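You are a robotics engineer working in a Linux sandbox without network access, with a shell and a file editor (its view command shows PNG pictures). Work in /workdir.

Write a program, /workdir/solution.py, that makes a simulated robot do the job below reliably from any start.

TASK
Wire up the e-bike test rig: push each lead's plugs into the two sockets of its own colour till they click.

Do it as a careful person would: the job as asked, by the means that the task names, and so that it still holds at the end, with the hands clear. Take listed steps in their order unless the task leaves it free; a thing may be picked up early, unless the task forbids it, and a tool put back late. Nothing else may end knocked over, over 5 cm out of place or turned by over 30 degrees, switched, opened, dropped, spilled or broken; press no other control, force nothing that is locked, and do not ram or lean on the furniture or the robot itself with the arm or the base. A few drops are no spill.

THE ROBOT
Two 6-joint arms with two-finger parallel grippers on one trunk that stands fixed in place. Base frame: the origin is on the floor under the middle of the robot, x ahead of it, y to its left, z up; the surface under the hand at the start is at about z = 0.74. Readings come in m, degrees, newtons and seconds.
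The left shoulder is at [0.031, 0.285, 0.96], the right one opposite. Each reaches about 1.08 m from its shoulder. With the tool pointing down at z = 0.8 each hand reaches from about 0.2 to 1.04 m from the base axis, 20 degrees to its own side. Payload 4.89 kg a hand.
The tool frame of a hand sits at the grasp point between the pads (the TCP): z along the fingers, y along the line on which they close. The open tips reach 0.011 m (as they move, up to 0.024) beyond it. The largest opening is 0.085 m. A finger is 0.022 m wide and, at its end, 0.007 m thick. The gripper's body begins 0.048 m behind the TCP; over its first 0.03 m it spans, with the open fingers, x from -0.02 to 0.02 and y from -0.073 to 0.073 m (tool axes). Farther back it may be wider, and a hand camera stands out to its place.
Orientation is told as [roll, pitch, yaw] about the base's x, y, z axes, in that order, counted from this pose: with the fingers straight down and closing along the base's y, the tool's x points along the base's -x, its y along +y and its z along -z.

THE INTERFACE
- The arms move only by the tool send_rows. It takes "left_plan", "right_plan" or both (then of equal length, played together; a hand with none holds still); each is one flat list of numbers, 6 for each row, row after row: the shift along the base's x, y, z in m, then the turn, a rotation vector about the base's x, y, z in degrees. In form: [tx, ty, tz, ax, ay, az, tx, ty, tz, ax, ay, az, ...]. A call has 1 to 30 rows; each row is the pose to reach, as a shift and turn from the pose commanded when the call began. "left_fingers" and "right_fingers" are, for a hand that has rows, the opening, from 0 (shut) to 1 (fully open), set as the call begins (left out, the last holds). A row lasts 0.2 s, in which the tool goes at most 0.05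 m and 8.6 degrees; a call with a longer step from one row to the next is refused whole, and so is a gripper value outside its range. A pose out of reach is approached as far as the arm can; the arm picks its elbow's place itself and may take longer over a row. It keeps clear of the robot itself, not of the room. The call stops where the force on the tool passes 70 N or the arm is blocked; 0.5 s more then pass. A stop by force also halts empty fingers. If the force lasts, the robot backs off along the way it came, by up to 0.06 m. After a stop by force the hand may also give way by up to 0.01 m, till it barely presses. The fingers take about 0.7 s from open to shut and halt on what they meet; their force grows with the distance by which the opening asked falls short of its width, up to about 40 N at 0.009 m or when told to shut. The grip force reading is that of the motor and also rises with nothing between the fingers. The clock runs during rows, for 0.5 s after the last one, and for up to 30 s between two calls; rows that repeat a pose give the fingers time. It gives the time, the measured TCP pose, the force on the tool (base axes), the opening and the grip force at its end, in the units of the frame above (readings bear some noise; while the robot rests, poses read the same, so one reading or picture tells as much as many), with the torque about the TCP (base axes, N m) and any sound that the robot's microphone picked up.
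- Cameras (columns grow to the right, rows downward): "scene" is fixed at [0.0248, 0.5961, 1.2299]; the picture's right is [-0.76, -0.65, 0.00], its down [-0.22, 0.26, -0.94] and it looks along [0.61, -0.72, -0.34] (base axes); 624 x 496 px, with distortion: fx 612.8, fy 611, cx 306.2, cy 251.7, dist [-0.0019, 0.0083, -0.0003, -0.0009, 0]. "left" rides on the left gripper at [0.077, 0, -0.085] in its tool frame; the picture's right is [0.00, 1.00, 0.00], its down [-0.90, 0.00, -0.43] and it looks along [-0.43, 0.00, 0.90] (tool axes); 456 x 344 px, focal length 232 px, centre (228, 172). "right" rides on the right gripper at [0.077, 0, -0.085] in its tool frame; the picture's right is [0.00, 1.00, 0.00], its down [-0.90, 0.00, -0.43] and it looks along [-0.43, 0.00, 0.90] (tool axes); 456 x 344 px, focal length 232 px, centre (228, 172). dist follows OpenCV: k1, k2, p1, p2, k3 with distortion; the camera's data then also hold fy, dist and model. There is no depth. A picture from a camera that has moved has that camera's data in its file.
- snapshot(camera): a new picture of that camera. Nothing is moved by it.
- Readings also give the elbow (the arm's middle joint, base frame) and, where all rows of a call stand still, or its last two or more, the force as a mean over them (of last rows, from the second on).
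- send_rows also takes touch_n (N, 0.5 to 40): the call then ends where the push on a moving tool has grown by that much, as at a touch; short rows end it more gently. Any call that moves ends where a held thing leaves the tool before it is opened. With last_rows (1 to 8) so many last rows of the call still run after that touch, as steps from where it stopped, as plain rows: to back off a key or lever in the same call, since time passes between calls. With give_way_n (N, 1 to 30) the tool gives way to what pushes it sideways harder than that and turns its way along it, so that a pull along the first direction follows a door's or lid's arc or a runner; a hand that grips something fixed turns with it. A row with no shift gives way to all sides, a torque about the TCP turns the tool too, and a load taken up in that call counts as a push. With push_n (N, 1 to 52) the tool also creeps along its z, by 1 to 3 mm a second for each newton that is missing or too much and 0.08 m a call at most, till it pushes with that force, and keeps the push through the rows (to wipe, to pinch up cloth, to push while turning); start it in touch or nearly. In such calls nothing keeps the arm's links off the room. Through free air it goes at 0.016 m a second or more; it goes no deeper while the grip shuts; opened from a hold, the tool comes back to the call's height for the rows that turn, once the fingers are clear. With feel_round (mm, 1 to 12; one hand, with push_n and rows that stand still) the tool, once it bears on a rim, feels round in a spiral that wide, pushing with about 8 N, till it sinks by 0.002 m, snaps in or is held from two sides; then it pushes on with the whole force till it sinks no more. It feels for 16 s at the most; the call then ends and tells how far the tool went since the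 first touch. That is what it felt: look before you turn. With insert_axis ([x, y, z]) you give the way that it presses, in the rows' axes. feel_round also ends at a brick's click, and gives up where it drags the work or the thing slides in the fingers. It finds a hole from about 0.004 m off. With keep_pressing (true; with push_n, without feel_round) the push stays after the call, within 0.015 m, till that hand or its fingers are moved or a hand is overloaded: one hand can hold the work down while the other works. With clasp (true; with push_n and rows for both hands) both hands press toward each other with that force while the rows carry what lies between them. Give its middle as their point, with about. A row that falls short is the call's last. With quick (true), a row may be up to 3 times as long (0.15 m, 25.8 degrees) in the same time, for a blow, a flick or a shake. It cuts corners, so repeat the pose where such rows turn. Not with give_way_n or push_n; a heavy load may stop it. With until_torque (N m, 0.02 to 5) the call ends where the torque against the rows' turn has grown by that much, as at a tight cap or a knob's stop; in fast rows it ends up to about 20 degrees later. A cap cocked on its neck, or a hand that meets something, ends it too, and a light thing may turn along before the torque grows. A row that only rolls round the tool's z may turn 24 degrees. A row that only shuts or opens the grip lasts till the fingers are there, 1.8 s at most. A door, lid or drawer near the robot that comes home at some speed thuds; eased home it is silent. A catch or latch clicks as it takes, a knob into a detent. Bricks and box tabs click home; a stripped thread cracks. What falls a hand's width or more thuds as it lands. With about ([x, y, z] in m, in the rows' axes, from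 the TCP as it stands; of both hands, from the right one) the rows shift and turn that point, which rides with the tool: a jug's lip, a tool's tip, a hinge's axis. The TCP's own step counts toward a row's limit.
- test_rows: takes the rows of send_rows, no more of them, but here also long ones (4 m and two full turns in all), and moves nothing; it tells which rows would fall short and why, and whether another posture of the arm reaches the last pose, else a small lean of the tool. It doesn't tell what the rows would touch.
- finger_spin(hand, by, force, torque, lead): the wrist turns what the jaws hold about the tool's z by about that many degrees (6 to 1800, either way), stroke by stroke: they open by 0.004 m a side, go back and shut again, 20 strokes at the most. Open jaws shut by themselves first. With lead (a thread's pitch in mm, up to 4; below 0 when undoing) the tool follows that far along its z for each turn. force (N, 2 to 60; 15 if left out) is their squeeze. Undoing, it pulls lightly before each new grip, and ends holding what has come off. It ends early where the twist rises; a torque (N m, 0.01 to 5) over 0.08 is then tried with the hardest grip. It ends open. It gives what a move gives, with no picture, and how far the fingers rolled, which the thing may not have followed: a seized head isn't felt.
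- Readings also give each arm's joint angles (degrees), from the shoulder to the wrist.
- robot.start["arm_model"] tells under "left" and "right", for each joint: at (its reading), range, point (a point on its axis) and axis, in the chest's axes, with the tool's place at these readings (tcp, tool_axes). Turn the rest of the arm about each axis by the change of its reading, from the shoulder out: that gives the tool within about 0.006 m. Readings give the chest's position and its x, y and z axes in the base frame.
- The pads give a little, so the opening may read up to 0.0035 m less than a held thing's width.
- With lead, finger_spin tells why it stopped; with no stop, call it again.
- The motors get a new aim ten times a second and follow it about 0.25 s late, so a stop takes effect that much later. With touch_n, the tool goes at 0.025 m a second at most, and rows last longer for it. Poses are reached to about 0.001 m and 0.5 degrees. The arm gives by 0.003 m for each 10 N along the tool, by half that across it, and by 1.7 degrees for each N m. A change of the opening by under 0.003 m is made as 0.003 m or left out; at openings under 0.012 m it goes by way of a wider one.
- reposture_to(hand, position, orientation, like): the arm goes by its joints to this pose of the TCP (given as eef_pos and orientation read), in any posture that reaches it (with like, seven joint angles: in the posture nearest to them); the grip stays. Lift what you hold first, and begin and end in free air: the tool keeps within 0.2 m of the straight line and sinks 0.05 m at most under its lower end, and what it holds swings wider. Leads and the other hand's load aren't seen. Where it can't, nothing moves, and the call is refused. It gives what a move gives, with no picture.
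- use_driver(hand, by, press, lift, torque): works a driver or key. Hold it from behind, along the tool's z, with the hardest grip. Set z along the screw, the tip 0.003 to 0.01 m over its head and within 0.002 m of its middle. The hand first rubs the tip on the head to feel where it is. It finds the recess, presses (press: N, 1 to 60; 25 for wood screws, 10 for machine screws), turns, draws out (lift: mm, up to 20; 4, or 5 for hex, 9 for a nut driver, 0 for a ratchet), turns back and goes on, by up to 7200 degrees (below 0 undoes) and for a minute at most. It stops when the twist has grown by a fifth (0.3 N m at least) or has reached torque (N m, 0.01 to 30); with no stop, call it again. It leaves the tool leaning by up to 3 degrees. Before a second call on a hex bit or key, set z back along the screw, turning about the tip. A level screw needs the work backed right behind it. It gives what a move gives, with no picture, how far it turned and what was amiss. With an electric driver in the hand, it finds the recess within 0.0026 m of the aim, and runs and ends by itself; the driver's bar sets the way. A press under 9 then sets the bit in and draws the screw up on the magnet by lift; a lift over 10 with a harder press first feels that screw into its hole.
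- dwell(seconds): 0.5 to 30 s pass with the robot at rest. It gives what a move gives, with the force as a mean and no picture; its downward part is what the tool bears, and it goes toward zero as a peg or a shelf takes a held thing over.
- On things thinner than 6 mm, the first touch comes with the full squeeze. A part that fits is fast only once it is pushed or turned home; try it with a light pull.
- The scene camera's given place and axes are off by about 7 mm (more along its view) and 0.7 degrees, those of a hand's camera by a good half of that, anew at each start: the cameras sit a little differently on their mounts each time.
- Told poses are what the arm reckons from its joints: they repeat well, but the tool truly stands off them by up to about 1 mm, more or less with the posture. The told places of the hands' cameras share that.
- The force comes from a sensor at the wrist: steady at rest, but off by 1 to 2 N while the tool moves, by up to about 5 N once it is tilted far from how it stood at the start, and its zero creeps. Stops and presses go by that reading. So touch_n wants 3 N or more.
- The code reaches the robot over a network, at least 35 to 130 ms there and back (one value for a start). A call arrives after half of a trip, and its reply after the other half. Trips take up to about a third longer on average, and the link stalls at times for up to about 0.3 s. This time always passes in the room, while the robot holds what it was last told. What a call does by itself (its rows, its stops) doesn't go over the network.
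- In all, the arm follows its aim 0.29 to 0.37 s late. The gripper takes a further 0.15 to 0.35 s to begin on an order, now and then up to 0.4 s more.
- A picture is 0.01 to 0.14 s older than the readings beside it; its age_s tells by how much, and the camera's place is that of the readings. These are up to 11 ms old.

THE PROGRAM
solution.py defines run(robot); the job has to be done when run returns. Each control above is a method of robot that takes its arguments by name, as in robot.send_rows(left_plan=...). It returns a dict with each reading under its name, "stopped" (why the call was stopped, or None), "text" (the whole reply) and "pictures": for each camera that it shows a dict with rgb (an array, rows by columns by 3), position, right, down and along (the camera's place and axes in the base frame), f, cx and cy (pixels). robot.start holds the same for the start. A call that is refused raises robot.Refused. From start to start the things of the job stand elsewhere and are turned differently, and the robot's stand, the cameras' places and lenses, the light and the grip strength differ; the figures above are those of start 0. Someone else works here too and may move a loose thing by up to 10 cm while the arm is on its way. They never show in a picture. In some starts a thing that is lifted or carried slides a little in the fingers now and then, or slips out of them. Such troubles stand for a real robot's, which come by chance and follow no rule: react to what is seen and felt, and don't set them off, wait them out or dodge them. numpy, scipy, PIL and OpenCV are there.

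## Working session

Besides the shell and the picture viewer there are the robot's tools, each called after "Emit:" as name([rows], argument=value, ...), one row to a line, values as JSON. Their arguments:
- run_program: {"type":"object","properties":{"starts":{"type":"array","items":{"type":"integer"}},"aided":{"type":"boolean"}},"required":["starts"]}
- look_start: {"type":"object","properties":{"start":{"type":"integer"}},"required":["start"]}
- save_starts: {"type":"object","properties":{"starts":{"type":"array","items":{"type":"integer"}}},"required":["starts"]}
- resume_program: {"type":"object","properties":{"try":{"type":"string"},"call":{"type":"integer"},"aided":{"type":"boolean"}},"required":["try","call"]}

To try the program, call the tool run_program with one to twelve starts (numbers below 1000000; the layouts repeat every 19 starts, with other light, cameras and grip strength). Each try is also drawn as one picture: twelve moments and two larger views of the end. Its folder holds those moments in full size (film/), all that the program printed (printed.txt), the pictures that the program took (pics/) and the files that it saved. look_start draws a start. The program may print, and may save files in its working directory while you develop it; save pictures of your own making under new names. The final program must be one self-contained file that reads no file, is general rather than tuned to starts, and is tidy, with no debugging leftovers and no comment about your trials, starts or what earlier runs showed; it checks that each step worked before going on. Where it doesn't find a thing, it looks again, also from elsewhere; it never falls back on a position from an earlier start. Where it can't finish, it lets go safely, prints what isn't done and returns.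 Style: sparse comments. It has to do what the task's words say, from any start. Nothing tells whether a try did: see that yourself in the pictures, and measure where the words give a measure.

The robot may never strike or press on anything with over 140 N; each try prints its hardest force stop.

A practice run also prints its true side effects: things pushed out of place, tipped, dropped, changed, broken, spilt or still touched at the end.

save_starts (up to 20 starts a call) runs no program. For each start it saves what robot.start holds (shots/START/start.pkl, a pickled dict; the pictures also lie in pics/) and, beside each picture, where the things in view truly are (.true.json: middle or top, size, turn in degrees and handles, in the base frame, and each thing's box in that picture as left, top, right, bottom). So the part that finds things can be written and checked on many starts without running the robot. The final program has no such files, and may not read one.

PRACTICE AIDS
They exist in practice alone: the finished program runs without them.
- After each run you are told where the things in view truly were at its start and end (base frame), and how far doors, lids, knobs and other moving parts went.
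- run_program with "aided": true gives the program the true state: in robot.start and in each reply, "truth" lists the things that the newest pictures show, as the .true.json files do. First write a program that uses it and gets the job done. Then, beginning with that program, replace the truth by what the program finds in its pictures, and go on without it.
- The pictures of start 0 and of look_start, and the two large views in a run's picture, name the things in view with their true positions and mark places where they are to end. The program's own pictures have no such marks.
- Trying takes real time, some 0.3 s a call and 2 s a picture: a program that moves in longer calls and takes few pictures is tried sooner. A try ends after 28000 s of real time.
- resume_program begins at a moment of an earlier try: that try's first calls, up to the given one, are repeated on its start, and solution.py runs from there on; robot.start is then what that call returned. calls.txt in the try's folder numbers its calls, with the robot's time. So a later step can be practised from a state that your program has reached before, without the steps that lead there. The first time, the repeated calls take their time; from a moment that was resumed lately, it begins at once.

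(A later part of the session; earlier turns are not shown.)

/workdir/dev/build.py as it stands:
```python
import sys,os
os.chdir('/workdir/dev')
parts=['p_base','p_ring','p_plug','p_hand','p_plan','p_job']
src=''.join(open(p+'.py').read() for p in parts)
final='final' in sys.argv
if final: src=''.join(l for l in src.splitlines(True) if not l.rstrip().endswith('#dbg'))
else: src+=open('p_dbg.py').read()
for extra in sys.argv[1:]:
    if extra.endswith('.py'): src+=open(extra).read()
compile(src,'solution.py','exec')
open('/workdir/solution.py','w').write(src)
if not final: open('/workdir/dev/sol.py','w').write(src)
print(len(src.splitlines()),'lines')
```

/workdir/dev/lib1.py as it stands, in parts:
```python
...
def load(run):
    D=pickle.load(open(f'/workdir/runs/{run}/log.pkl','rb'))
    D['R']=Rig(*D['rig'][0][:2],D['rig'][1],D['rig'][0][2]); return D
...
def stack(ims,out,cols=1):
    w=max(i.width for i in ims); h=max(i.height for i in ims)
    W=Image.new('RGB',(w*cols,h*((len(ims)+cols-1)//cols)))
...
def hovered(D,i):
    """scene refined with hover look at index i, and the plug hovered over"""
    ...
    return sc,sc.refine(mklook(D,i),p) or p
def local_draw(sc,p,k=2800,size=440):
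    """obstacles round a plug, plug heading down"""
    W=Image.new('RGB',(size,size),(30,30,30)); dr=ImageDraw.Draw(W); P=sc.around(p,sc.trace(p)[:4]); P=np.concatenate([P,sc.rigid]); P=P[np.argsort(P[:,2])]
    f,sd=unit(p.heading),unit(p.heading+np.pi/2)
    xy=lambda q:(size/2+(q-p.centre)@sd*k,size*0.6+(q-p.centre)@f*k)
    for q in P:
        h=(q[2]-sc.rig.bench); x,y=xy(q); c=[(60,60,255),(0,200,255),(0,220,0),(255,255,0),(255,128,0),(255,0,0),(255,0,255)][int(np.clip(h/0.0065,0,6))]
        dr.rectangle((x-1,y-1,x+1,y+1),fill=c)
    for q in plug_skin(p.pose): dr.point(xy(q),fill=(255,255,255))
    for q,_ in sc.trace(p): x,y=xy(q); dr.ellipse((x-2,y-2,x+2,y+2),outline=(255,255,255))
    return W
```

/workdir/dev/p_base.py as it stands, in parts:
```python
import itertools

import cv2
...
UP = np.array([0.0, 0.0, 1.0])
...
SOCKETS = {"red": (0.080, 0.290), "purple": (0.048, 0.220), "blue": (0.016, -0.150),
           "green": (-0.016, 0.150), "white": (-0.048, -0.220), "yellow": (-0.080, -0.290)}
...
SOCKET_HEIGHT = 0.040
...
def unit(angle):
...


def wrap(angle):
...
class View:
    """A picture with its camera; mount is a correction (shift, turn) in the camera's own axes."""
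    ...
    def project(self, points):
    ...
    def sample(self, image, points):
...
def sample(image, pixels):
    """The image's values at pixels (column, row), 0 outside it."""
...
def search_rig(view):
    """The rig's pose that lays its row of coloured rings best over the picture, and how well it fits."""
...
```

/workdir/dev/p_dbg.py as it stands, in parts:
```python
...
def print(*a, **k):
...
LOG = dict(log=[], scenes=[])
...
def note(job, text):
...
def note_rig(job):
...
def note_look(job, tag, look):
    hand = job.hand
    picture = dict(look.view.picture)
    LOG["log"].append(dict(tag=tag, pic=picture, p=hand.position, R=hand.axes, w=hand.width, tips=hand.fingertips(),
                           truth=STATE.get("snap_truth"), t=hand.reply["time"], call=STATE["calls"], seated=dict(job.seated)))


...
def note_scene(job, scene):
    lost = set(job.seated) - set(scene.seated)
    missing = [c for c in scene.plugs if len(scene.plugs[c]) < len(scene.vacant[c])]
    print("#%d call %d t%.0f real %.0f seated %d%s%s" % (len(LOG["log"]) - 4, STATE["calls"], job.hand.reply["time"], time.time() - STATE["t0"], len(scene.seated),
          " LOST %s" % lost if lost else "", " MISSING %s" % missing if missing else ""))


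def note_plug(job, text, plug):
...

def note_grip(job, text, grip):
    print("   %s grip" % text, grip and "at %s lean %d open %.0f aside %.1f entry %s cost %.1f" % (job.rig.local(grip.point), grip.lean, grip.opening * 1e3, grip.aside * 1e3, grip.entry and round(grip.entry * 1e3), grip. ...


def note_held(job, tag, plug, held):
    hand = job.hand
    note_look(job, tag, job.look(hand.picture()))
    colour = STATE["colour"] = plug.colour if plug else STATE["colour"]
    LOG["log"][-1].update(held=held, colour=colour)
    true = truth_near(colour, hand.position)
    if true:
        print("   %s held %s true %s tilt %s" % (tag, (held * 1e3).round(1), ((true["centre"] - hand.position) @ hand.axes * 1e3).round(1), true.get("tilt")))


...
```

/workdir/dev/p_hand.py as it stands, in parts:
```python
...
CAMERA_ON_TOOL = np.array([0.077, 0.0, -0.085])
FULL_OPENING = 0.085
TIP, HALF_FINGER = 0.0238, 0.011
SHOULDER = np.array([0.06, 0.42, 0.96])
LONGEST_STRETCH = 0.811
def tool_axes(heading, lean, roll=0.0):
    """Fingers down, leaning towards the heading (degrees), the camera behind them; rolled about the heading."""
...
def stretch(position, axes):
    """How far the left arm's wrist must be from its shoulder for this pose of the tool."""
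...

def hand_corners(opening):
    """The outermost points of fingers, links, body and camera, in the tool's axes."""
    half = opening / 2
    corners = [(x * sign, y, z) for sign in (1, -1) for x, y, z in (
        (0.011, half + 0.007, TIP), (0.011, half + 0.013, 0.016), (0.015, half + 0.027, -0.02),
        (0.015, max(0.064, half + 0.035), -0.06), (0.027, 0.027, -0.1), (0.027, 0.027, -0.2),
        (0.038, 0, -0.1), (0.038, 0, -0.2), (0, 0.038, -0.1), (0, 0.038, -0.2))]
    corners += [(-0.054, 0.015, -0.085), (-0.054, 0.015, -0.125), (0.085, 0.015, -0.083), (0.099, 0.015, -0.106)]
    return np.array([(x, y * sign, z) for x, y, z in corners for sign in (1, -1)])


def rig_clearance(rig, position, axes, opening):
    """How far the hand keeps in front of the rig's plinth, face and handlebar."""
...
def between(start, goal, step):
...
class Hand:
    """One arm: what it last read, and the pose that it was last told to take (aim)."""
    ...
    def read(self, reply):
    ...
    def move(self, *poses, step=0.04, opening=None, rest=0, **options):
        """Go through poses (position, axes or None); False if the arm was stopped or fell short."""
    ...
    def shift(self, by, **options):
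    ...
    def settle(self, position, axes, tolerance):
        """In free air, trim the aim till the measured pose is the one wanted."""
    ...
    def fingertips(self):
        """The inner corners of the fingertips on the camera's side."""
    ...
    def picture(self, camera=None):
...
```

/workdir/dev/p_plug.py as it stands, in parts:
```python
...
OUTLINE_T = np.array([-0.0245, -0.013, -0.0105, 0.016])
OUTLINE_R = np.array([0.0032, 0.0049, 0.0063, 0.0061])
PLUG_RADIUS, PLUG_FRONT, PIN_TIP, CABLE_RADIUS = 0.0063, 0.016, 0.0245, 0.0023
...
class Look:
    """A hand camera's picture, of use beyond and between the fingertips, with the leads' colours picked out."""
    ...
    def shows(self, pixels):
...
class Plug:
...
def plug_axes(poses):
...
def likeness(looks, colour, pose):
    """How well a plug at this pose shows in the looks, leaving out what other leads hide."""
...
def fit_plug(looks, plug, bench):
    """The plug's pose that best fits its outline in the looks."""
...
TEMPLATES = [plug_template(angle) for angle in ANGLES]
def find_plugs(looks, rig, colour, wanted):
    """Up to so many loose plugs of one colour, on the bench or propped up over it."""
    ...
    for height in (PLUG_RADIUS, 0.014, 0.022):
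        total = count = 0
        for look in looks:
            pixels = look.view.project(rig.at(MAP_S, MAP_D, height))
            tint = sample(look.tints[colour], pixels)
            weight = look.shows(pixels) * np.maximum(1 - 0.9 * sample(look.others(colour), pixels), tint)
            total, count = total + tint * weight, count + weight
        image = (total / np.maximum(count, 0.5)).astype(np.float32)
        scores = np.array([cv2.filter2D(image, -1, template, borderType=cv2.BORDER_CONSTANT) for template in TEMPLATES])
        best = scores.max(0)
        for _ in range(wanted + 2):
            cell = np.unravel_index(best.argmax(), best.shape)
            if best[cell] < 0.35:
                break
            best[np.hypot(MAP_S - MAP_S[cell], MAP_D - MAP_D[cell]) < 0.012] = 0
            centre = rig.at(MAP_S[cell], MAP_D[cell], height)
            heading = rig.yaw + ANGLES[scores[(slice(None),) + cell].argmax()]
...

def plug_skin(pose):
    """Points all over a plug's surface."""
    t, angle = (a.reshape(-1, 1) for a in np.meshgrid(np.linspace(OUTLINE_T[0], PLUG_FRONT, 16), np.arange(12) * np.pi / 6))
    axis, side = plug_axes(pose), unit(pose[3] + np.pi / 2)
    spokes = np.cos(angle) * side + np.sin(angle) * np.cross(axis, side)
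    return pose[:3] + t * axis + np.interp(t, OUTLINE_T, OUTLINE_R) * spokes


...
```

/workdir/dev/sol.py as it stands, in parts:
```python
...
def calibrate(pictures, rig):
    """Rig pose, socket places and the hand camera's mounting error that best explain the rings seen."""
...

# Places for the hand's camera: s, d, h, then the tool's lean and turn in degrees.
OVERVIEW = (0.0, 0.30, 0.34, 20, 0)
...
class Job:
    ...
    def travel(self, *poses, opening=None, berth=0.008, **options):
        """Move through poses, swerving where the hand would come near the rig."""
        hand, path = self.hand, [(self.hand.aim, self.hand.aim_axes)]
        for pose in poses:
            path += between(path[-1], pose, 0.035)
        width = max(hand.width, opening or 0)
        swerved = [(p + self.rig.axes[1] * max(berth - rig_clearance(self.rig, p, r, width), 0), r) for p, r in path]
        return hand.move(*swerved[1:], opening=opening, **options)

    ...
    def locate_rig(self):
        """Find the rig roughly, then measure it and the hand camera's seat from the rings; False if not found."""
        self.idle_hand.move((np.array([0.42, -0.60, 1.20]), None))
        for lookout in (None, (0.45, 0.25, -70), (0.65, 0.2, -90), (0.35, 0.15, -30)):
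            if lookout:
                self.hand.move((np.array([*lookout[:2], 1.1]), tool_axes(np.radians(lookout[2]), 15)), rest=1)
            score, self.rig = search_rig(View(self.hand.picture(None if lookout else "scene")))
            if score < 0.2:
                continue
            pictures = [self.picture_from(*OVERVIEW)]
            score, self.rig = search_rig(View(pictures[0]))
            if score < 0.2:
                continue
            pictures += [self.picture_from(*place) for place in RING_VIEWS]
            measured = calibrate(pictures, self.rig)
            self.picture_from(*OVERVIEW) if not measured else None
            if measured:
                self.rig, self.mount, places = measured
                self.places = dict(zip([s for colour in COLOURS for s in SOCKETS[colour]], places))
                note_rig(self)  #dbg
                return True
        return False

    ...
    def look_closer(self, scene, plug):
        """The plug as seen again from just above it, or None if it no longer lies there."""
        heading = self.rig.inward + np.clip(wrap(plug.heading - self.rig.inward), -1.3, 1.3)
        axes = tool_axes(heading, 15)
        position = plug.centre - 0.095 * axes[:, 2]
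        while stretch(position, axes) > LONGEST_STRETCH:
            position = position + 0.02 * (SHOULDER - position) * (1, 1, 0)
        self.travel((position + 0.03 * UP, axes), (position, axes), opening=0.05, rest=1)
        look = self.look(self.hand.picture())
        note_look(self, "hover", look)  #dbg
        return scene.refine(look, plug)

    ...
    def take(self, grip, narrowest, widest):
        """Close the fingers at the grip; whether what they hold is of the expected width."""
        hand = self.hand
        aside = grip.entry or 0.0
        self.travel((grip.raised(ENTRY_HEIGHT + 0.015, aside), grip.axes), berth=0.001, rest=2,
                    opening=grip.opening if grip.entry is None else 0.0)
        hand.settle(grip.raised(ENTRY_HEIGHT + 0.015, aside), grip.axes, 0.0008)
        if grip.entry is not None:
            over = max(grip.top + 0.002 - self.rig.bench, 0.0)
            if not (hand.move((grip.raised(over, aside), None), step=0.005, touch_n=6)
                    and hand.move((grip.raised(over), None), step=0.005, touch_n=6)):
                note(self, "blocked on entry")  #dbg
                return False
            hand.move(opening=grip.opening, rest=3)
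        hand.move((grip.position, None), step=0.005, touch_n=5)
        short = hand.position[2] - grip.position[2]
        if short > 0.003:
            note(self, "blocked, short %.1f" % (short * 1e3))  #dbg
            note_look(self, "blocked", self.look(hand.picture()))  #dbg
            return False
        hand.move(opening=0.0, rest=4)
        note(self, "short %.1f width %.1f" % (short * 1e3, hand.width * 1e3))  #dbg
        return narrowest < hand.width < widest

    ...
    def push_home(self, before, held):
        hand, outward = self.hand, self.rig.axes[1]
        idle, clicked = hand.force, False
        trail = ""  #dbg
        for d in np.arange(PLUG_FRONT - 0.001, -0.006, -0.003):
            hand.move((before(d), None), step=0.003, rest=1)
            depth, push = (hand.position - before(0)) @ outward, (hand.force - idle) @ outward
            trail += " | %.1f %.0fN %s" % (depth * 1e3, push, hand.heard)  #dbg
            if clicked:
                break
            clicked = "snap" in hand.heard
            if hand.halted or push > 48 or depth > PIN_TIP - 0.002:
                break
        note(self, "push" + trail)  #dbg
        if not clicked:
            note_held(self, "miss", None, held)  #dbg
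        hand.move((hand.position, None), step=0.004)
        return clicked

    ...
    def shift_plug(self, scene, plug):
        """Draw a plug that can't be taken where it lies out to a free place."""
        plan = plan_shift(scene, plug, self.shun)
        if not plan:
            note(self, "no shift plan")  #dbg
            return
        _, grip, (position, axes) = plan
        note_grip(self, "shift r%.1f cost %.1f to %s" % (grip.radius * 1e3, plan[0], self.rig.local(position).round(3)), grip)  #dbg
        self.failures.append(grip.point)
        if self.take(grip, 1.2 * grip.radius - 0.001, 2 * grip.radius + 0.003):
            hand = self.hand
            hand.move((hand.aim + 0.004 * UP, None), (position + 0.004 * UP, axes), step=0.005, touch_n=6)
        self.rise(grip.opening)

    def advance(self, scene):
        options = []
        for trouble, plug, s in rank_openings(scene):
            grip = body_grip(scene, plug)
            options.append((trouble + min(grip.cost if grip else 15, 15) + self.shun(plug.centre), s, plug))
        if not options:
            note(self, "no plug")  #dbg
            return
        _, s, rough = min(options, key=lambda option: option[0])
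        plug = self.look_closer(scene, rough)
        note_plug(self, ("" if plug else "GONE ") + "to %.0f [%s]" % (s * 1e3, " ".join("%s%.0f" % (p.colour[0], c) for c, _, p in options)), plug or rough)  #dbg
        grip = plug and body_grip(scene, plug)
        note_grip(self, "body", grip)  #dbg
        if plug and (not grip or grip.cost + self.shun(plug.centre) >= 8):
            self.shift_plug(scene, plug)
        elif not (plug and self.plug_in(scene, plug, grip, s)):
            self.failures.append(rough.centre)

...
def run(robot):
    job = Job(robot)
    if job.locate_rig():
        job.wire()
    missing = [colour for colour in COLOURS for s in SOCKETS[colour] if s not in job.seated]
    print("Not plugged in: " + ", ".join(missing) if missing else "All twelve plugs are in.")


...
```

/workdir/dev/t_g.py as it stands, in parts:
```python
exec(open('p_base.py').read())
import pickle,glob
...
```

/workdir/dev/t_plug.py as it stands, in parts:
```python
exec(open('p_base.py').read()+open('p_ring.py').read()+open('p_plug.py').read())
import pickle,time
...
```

View /workdir/view/b.png

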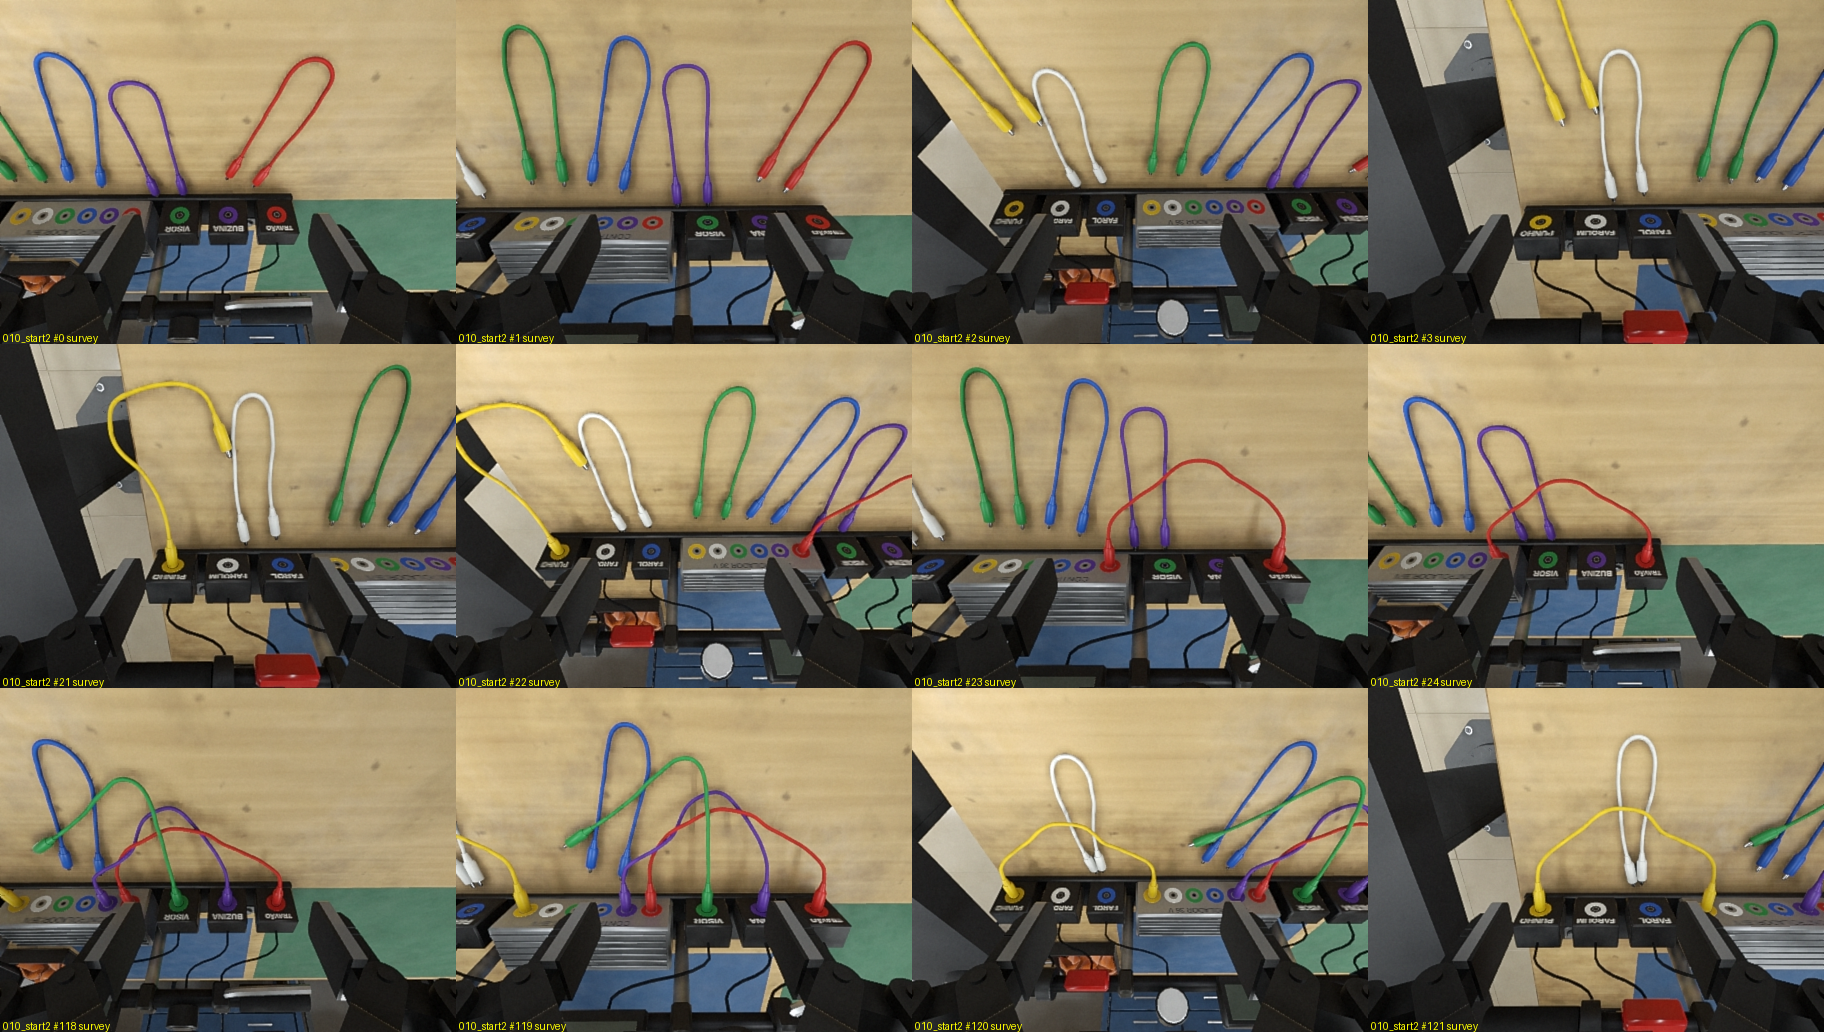

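View /workdir/view/a.png

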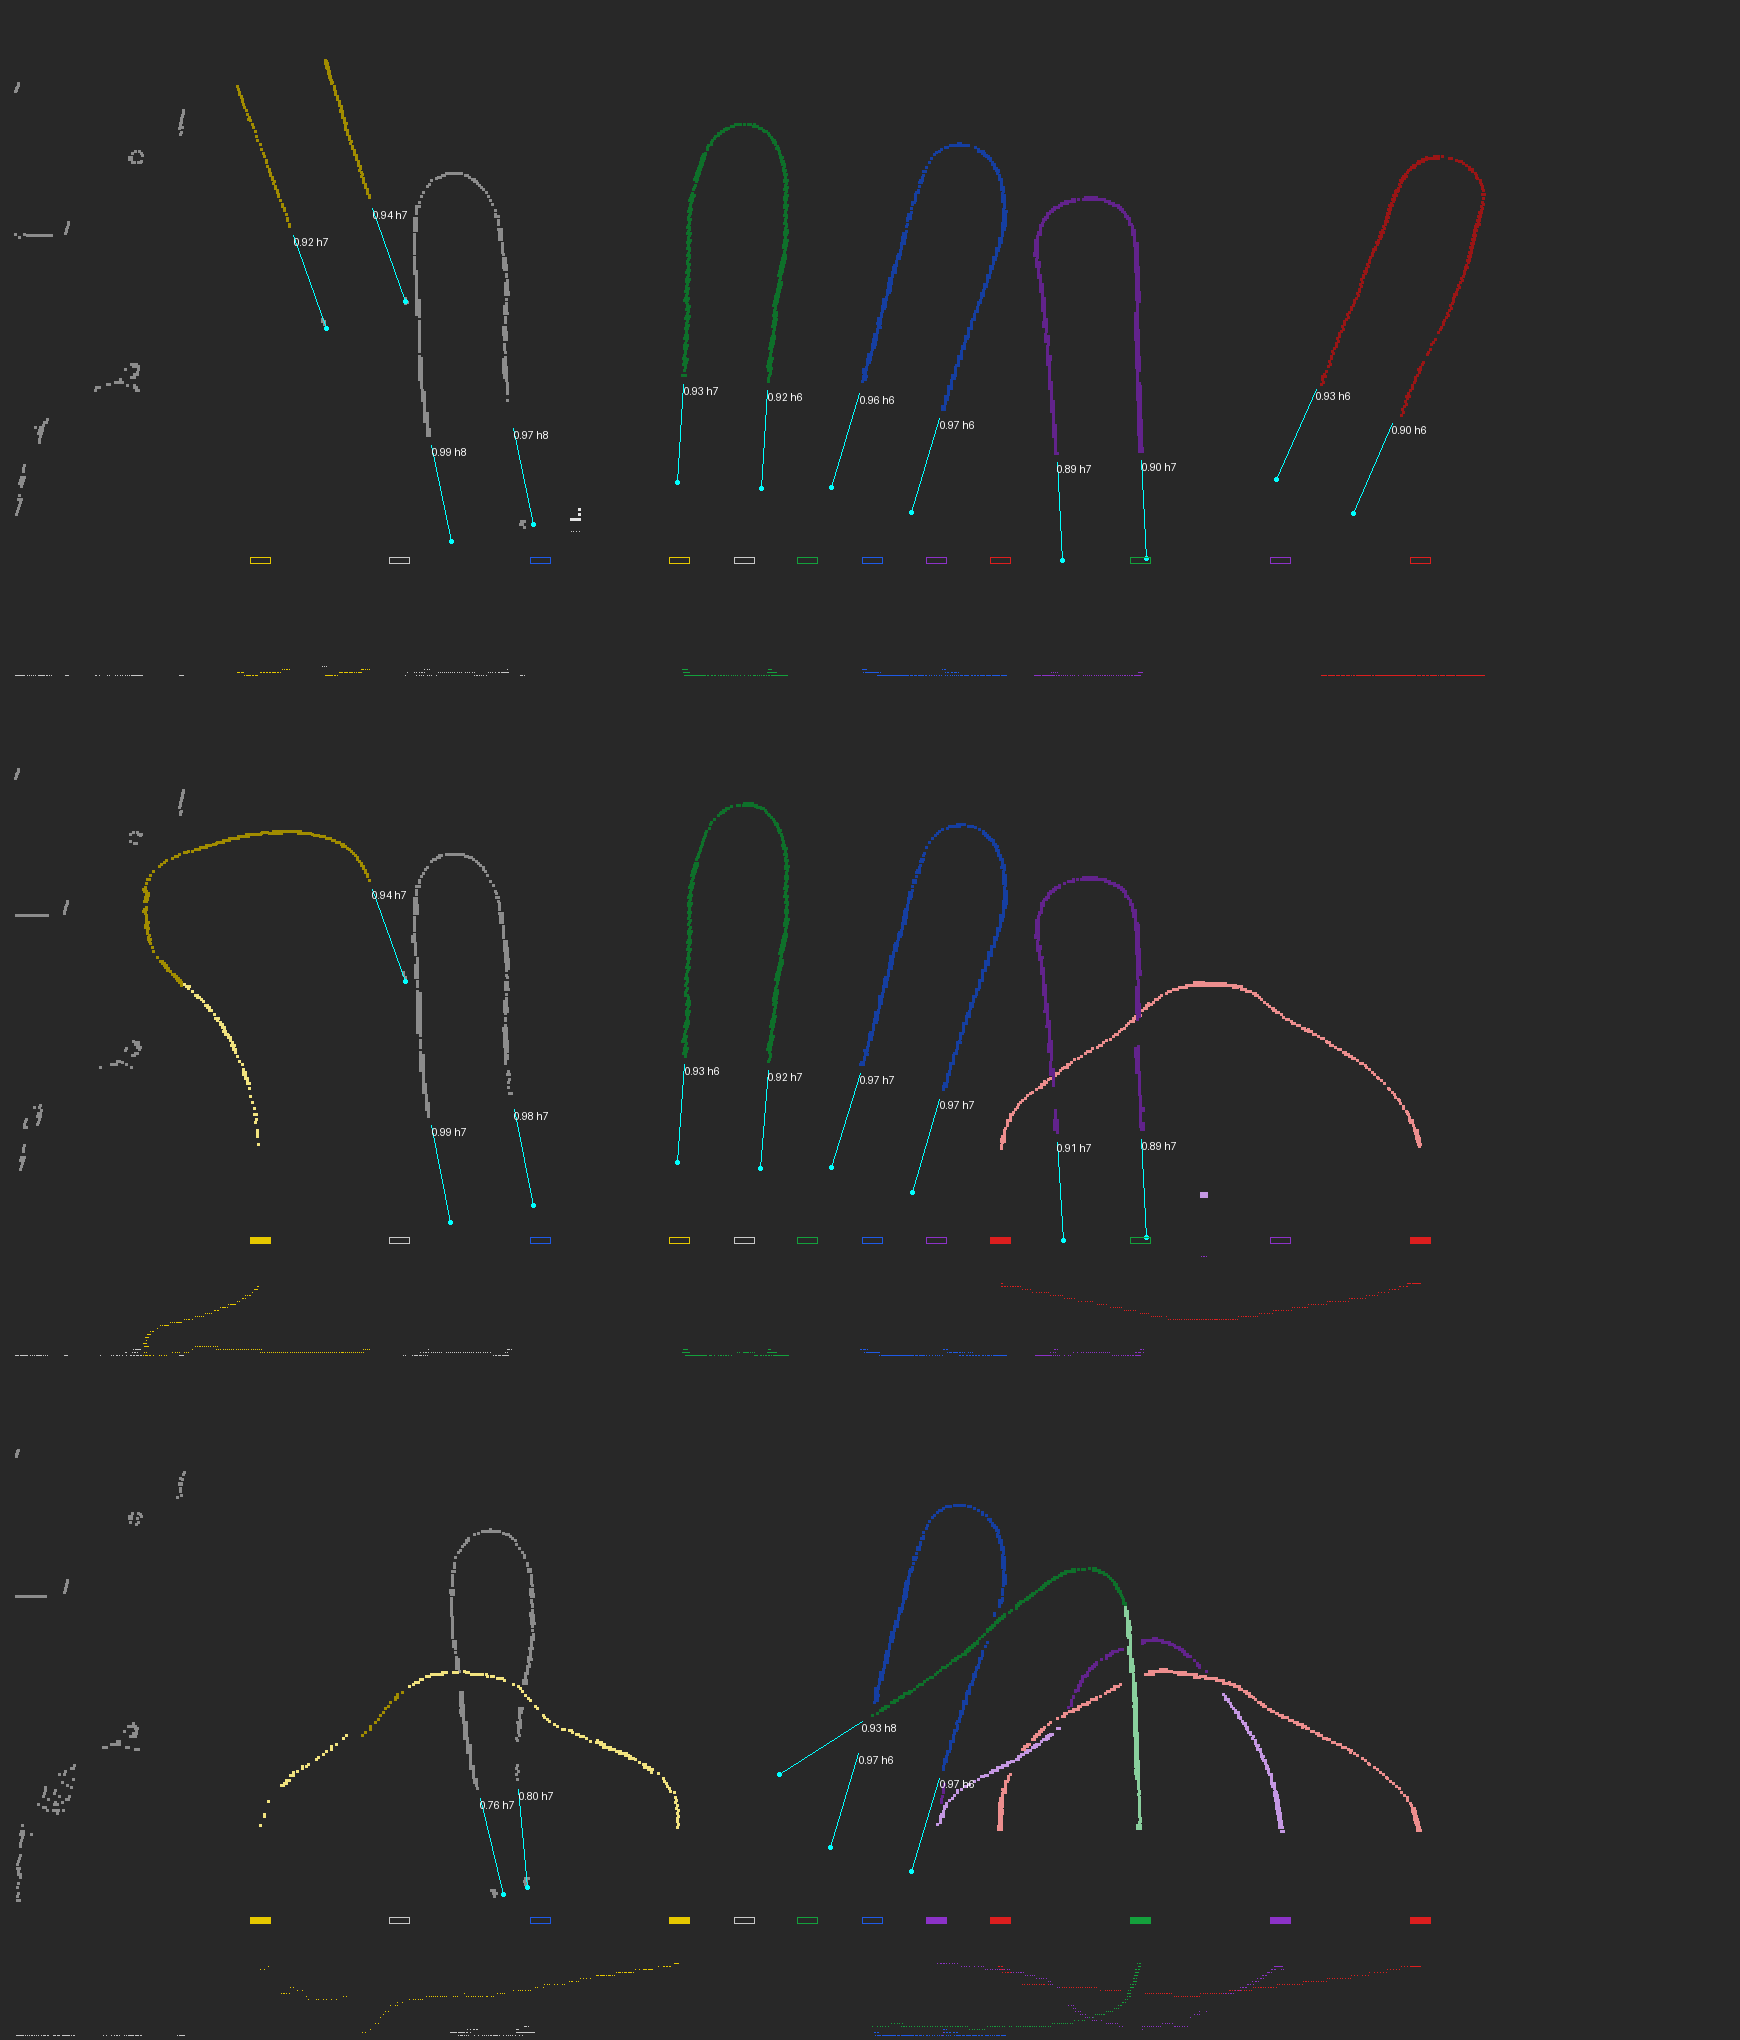

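```bash
cd /workdir/dev; mkdir -p v1; cp p_*.py v1/; python - <<'E'
s=open('p_plug.py').read()
a=s.index("def plug_skin(pose):")
s=s[:a]+'''def plug_balls(pose):
    """A plug as a row of balls (x, y, z, radius), from its tail to its pin."""
    t = np.r_[np.arange(-0.023, 0.014, 0.003), 0.019, 0.022]
    radius = np.where(t > PLUG_FRONT, 0.003, np.interp(t, OUTLINE_T, OUTLINE_R))
    return np.column_stack([pose[:3] + np.outer(t, plug_axes(pose)), radius])


def cable_maps(look, plugs):
    """For each colour: the pixels along its cable's middle, and a map of how likely that middle is elsewhere."""
    view = look.view
    covered = {colour: np.zeros(view.rgb.shape[:2], np.uint8) for colour in COLOURS}
    for plug in plugs:
        balls = plug_balls(plug.pose)
        sizes = balls[:, 3] * view.focal[0] / np.maximum((balls[:, :3] - view.position) @ view.axes[:, 2], 0.02)
        for pixel, size in zip(view.project(balls[:, :3]).clip(-999, 9999), sizes):
            for colour in (plug.colour, "white"):
                cv2.circle(covered[colour], (int(round(pixel[0])), int(round(pixel[1]))), int(size + 2), 1, -1)
    maps = {}
    for colour in COLOURS:
        free = covered[colour] == 0
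        soft = cv2.GaussianBlur(look.tints[colour] * free, (0, 0), CABLE_RADIUS / look.pixel_size)
        mask = look.masks[colour] & free
        depth = cv2.distanceTransform(mask.astype(np.uint8), cv2.DIST_L2, 5) + 2 * soft
        ridge = mask & (soft > 0.36) & (depth > cv2.dilate(depth, np.ones((3, 3))) - 0.4)
        middle = np.argwhere(ridge)[:, ::-1]
        hidden = np.maximum(look.others(colour), covered["white"])
        maps[colour] = middle[look.shows(middle)], np.maximum(np.minimum(soft / 0.65, 1.15), 0.55 * hidden)
    return maps


def find_cables(looks, rig, plugs):
    """For each colour, points along its cable: each from the first look that shows it, as high as the others say."""
    maps = [cable_maps(look, plugs) for look in looks]
    heights = np.arange(CABLE_RADIUS, 0.07, 0.0015)
    cables = {colour: np.empty((0, 3)) for colour in COLOURS}
    for (i, look), colour in itertools.product(enumerate(looks), COLOURS):
        pixels, view = maps[i][colour][0][:1500], look.view
        if len(pixels) < 4:
            continue
        rays = np.column_stack([(pixels - view.centre) / view.focal, np.ones(len(pixels))]) @ view.axes.T
        points = view.position + (rays / rays[:, 2:])[:, None] * (rig.bench + heights - view.position[2])[:, None]
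        votes = []
        for other, seen in zip(looks, maps):
            if other is not look:
                at = other.view.project(points)
                votes.append(np.where(other.shows(at), sample(seen[colour][1], at), 0.5))
        weights = np.exp(-0.5 * (cdist(pixels, pixels) * look.pixel_size / 0.005) ** 2)
        scores = weights @ np.mean(votes, axis=0) / weights.sum(1, keepdims=True)
        level = (scores - 1.5 * heights).argmax(1)
        on_bench = rig.local(points[:, 0])[:, 0] > (-0.335 if colour == "white" else -0.45)
        points, scores = points[np.arange(len(level)), level], scores[np.arange(len(level)), level]
        s, d, h = rig.local(points).T
        keep = on_bench & (scores > 0.45) & (h < 0.062) & (d > np.where(h < 0.012, 0.006, 0.02)) & (d < 0.3) & (s < 0.45)
        keep &= (cdist(points, points[keep]) < 0.007).sum(1) * look.pixel_size > 0.005
        for earlier in looks[:i]:
            keep &= ~earlier.shows(earlier.view.project(points))
        cables[colour] = np.concatenate([cables[colour], points[keep]])
    return cables
'''
s=s.replace('''        scores = np.array([cv2.filter2D(image, -1, template, borderType=cv2.BORDER_CONSTANT) for template in TEMPLATES])''','''        scores = np.array([cv2.filter2D(image, -1, shape, borderType=cv2.BORDER_CONSTANT) for shape in TEMPLATES])''')
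open('p_plug.py','w').write(s)
s=open('p_hand.py').read()
s=s.replace('''def hand_corners(opening):''','''def reachable(position, axes):
    wrist = position - 0.242 * axes[:, 2]
    return 0.19 < stretch(position, axes) < LONGEST_STRETCH and np.hypot(*wrist[:2]) > 0.25


def hand_corners(opening):''')
open('p_hand.py','w').write(s)
s=open('p_base.py').read()
s=s.replace("import itertools\n","import functools\nimport itertools\n",1)
open('p_base.py','w').write(s)
E
cat > p_plan.py <<'E'


ENTRY_HEIGHT, CLEAR_LIFT = 0.069, 0.014
WIDEST_TURN = np.radians(105)
BLOCKED = 8.0

# The fingers and their links as blocks: half width, thickness beyond the opening, and reach along the tool.
FINGER_BLOCKS = np.array([(0.011, 0.007, TIP), (0.011, 0.013, 0.016), (0.015, 0.027, -0.017), (0.015, 0.05, -0.045)])
ENTRIES = np.array([(x, y, 0) for x in np.arange(-0.036, 0.037, 0.004) for y in np.arange(-0.04, 0.041, 0.004)])
EXITS = np.array([(x, y, 0) for x in np.arange(-0.08, 0.021, 0.01) for y in np.arange(-0.05, 0.051, 0.01)])


class Scene:
    """The leads as one survey shows them; filled maps the places of sockets that got a plug to their colours."""

    def __init__(self, looks, rig, filled):
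        self.looks, self.rig = sorted(looks, key=lambda look: look.view.axes[2, 2]), rig
        self.seated = {s: colour for s, colour in filled.items() if not self.shows_empty(s, colour)}
        self.vacant = {colour: [s for s in SOCKETS[colour] if s not in self.seated] for colour in COLOURS}
        self.plugs = {colour: find_plugs(looks, rig, colour, len(places))
                      for colour, places in self.vacant.items() if places}
        self.home = [Plug(colour, np.r_[rig.at(s, PLUG_FRONT, SOCKET_HEIGHT), rig.inward, 0], 1.0)
                     for s, colour in self.seated.items()]
        self.cloud = find_cables(self.looks, rig, self.loose() + self.home)

    def loose(self):
        return [plug for plugs in self.plugs.values() for plug in plugs]

    def complete(self):
        return len(self.loose()) + len(self.seated) == 2 * len(COLOURS)

    def refine(self, look, plug):
        """Take in a close look at a plug; its better pose, or None if it no longer lies there."""
        self.looks = [look] + self.looks
        better = fit_plug(self.looks + [look], plug, self.rig.bench)
        if likeness([look], plug.colour, better.pose) < 0.4:
            return None
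        self.plugs[plug.colour] = [better if other is plug else other for other in self.plugs[plug.colour]]
        self.cloud = find_cables(self.looks, self.rig, self.loose() + self.home)
        return better

    def shows_empty(self, s, colour):
        """Whether some look sees clean through where a plug in this socket would be."""
        for look in self.looks:
            pixels = look.view.project(self.rig.at(s, np.arange(0.018, 0.034, 0.002), SOCKET_HEIGHT))
            covered = np.maximum(sample(look.tints[colour], pixels), sample(look.others(colour), pixels))
            if look.shows(pixels).all() and covered.mean() < 0.15:
                return True
        return False

    def trace(self, plug):
        """Points down the plug's cable, 6 mm apart, each with the heading that leads back to the plug."""
        points = self.cloud[plug.colour]
        at, way, path, gaps = plug.centre + OUTLINE_T[0] * plug_axes(plug.pose), -unit(plug.heading), [], 0
        while len(path) < 14 and gaps < 4:
            ahead = at + 0.006 * way
            offset = points - ahead
            near = ((np.abs(offset @ way) < 0.004) & (np.abs(offset @ np.cross(UP, way)) < 0.006)
                    & (np.abs(offset[:, 2]) < 0.009))
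            gaps = 0 if near.any() else gaps + 1
            if near.any():
                middle = offset[near].mean(0)
                ahead = ahead + middle - (middle @ way) * way
                way = (0.009 * way + ahead - at) * (1, 1, 0)
                way /= np.linalg.norm(way)
            at = ahead
            path.append((at, np.arctan2(-way[1], -way[0]), gaps == 0))
        return [(point, heading) for point, heading, seen in path if seen]

    def obstacles(self, plug, cable):
        """All of the leads but this plug and the given stretch of its cable, as balls (x, y, z, radius, give)."""
        own = np.array([point for point, _ in cable] + list(plug_balls(plug.pose)[:, :3]))
        parts = [np.array([[9.0, 9.0, 0.0, 0.0, 1.0]])]
        for colour, points in self.cloud.items():
            if colour == plug.colour:
                points = points[cdist(points * (1, 1, 0.6), own * (1, 1, 0.6)).min(1) > 0.008]
            tails = [plug_balls(other.pose)[0, :3] for other in self.home if other.colour == colour]
            lever = cdist(points, np.reshape(tails, (-1, 3))).min(1, initial=1)
            parts.append(np.column_stack([points, 0 * lever + CABLE_RADIUS, np.clip(0.6 * lever, 0.002, 0.025)]))
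        for others, give in ((self.loose(), 0.025), (self.home, 0.0001)):
            parts += [np.insert(plug_balls(other.pose), 4, give, axis=1) for other in others if other is not plug]
        return np.concatenate(parts)


class Grip:
    """A way to take a plug or cable at a point; entry and exit are level offsets on the way in and out."""

    def __init__(self, bench, point, heading, radius, lean, slack, aside, depth):
        self.point, self.heading, self.radius, self.lean = point, heading, radius, lean
        self.opening, self.axes = 2 * radius + slack, tool_axes(heading, lean)
        self.level = np.array([unit(heading), unit(heading + np.pi / 2), UP])
        front, heel = self.axes @ (-HALF_FINGER, 0, TIP), self.axes @ (HALF_FINGER, 0, TIP)
        lowest = max(bench + 0.0006, point[2] - depth)
        self.position = point + HALF_FINGER * unit(heading) - front + aside * self.axes[:, 1]
        self.position[2] = lowest - heel[2]
        self.over = point[2] + radius + 0.002 - lowest
        self.entry, self.exit, self.cost = None, np.zeros(3), 0.0

    def raised(self, by):
        return self.position + self.axes[:, 2] * by / self.axes[2, 2]

    def room(self, balls):
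        """How far each ball lies outside each of the open fingers' blocks, the space between them included."""
        x, y, z = ((balls[:, :3] - self.position) @ self.axes).T
        gaps = np.stack([np.abs(x), np.abs(y) - self.opening / 2, z], -1) - FINGER_BLOCKS[:, None]
        return np.linalg.norm(gaps.clip(0), axis=-1) + gaps.max(-1).clip(None, 0) - balls[:, 3]

    def hanging(self, balls):
        """Which balls are high enough for fingers that hover over the point to push them aside."""
        return (balls[:, :3] - self.raised(self.over)) @ self.axes[:, 2] < TIP - 0.0005

    def strain(self, rig, balls, entries, goals, opening):
        """How far fingers let down at entries push hanging balls on their way to goals, in shares of their give."""
        across = self.axes[:, :2]
        local = (balls[:, :3] - self.position) @ across
        side = local - (entries @ across)[:, None]
        shut = FINGER_BLOCKS[1, :2] + balls[:, 3:4]
        pushed = (shut + (0, opening / 2) - np.sign(side) * (local - (goals @ across)[:, None])).clip(0)
        pushed = pushed * (1 + (np.sign(side) * (rig.axes[1] @ across)).clip(0))
        pushed = np.where(np.abs(side) > shut + 0.001, pushed, np.inf).min(-1)
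        return (pushed / balls[:, 4]).max(-1, initial=0)


def fits(rig, position, axes, opening):
    return reachable(position, axes) and rig_clearance(rig, position, axes, opening) > 0.001


def rate_grip(rig, grip, balls):
    """Choose the grip's entry and give its cost: below 1 it is clean, from BLOCKED on it would catch something."""
    if not (fits(rig, grip.position, grip.axes, grip.opening) and reachable(grip.raised(ENTRY_HEIGHT), grip.axes)):
        return np.inf
    room, hanging = grip.room(balls), grip.hanging(balls)
    if room[:, balls[:, 4] < 0.001].min(initial=1) < 0.0015:
        return np.inf
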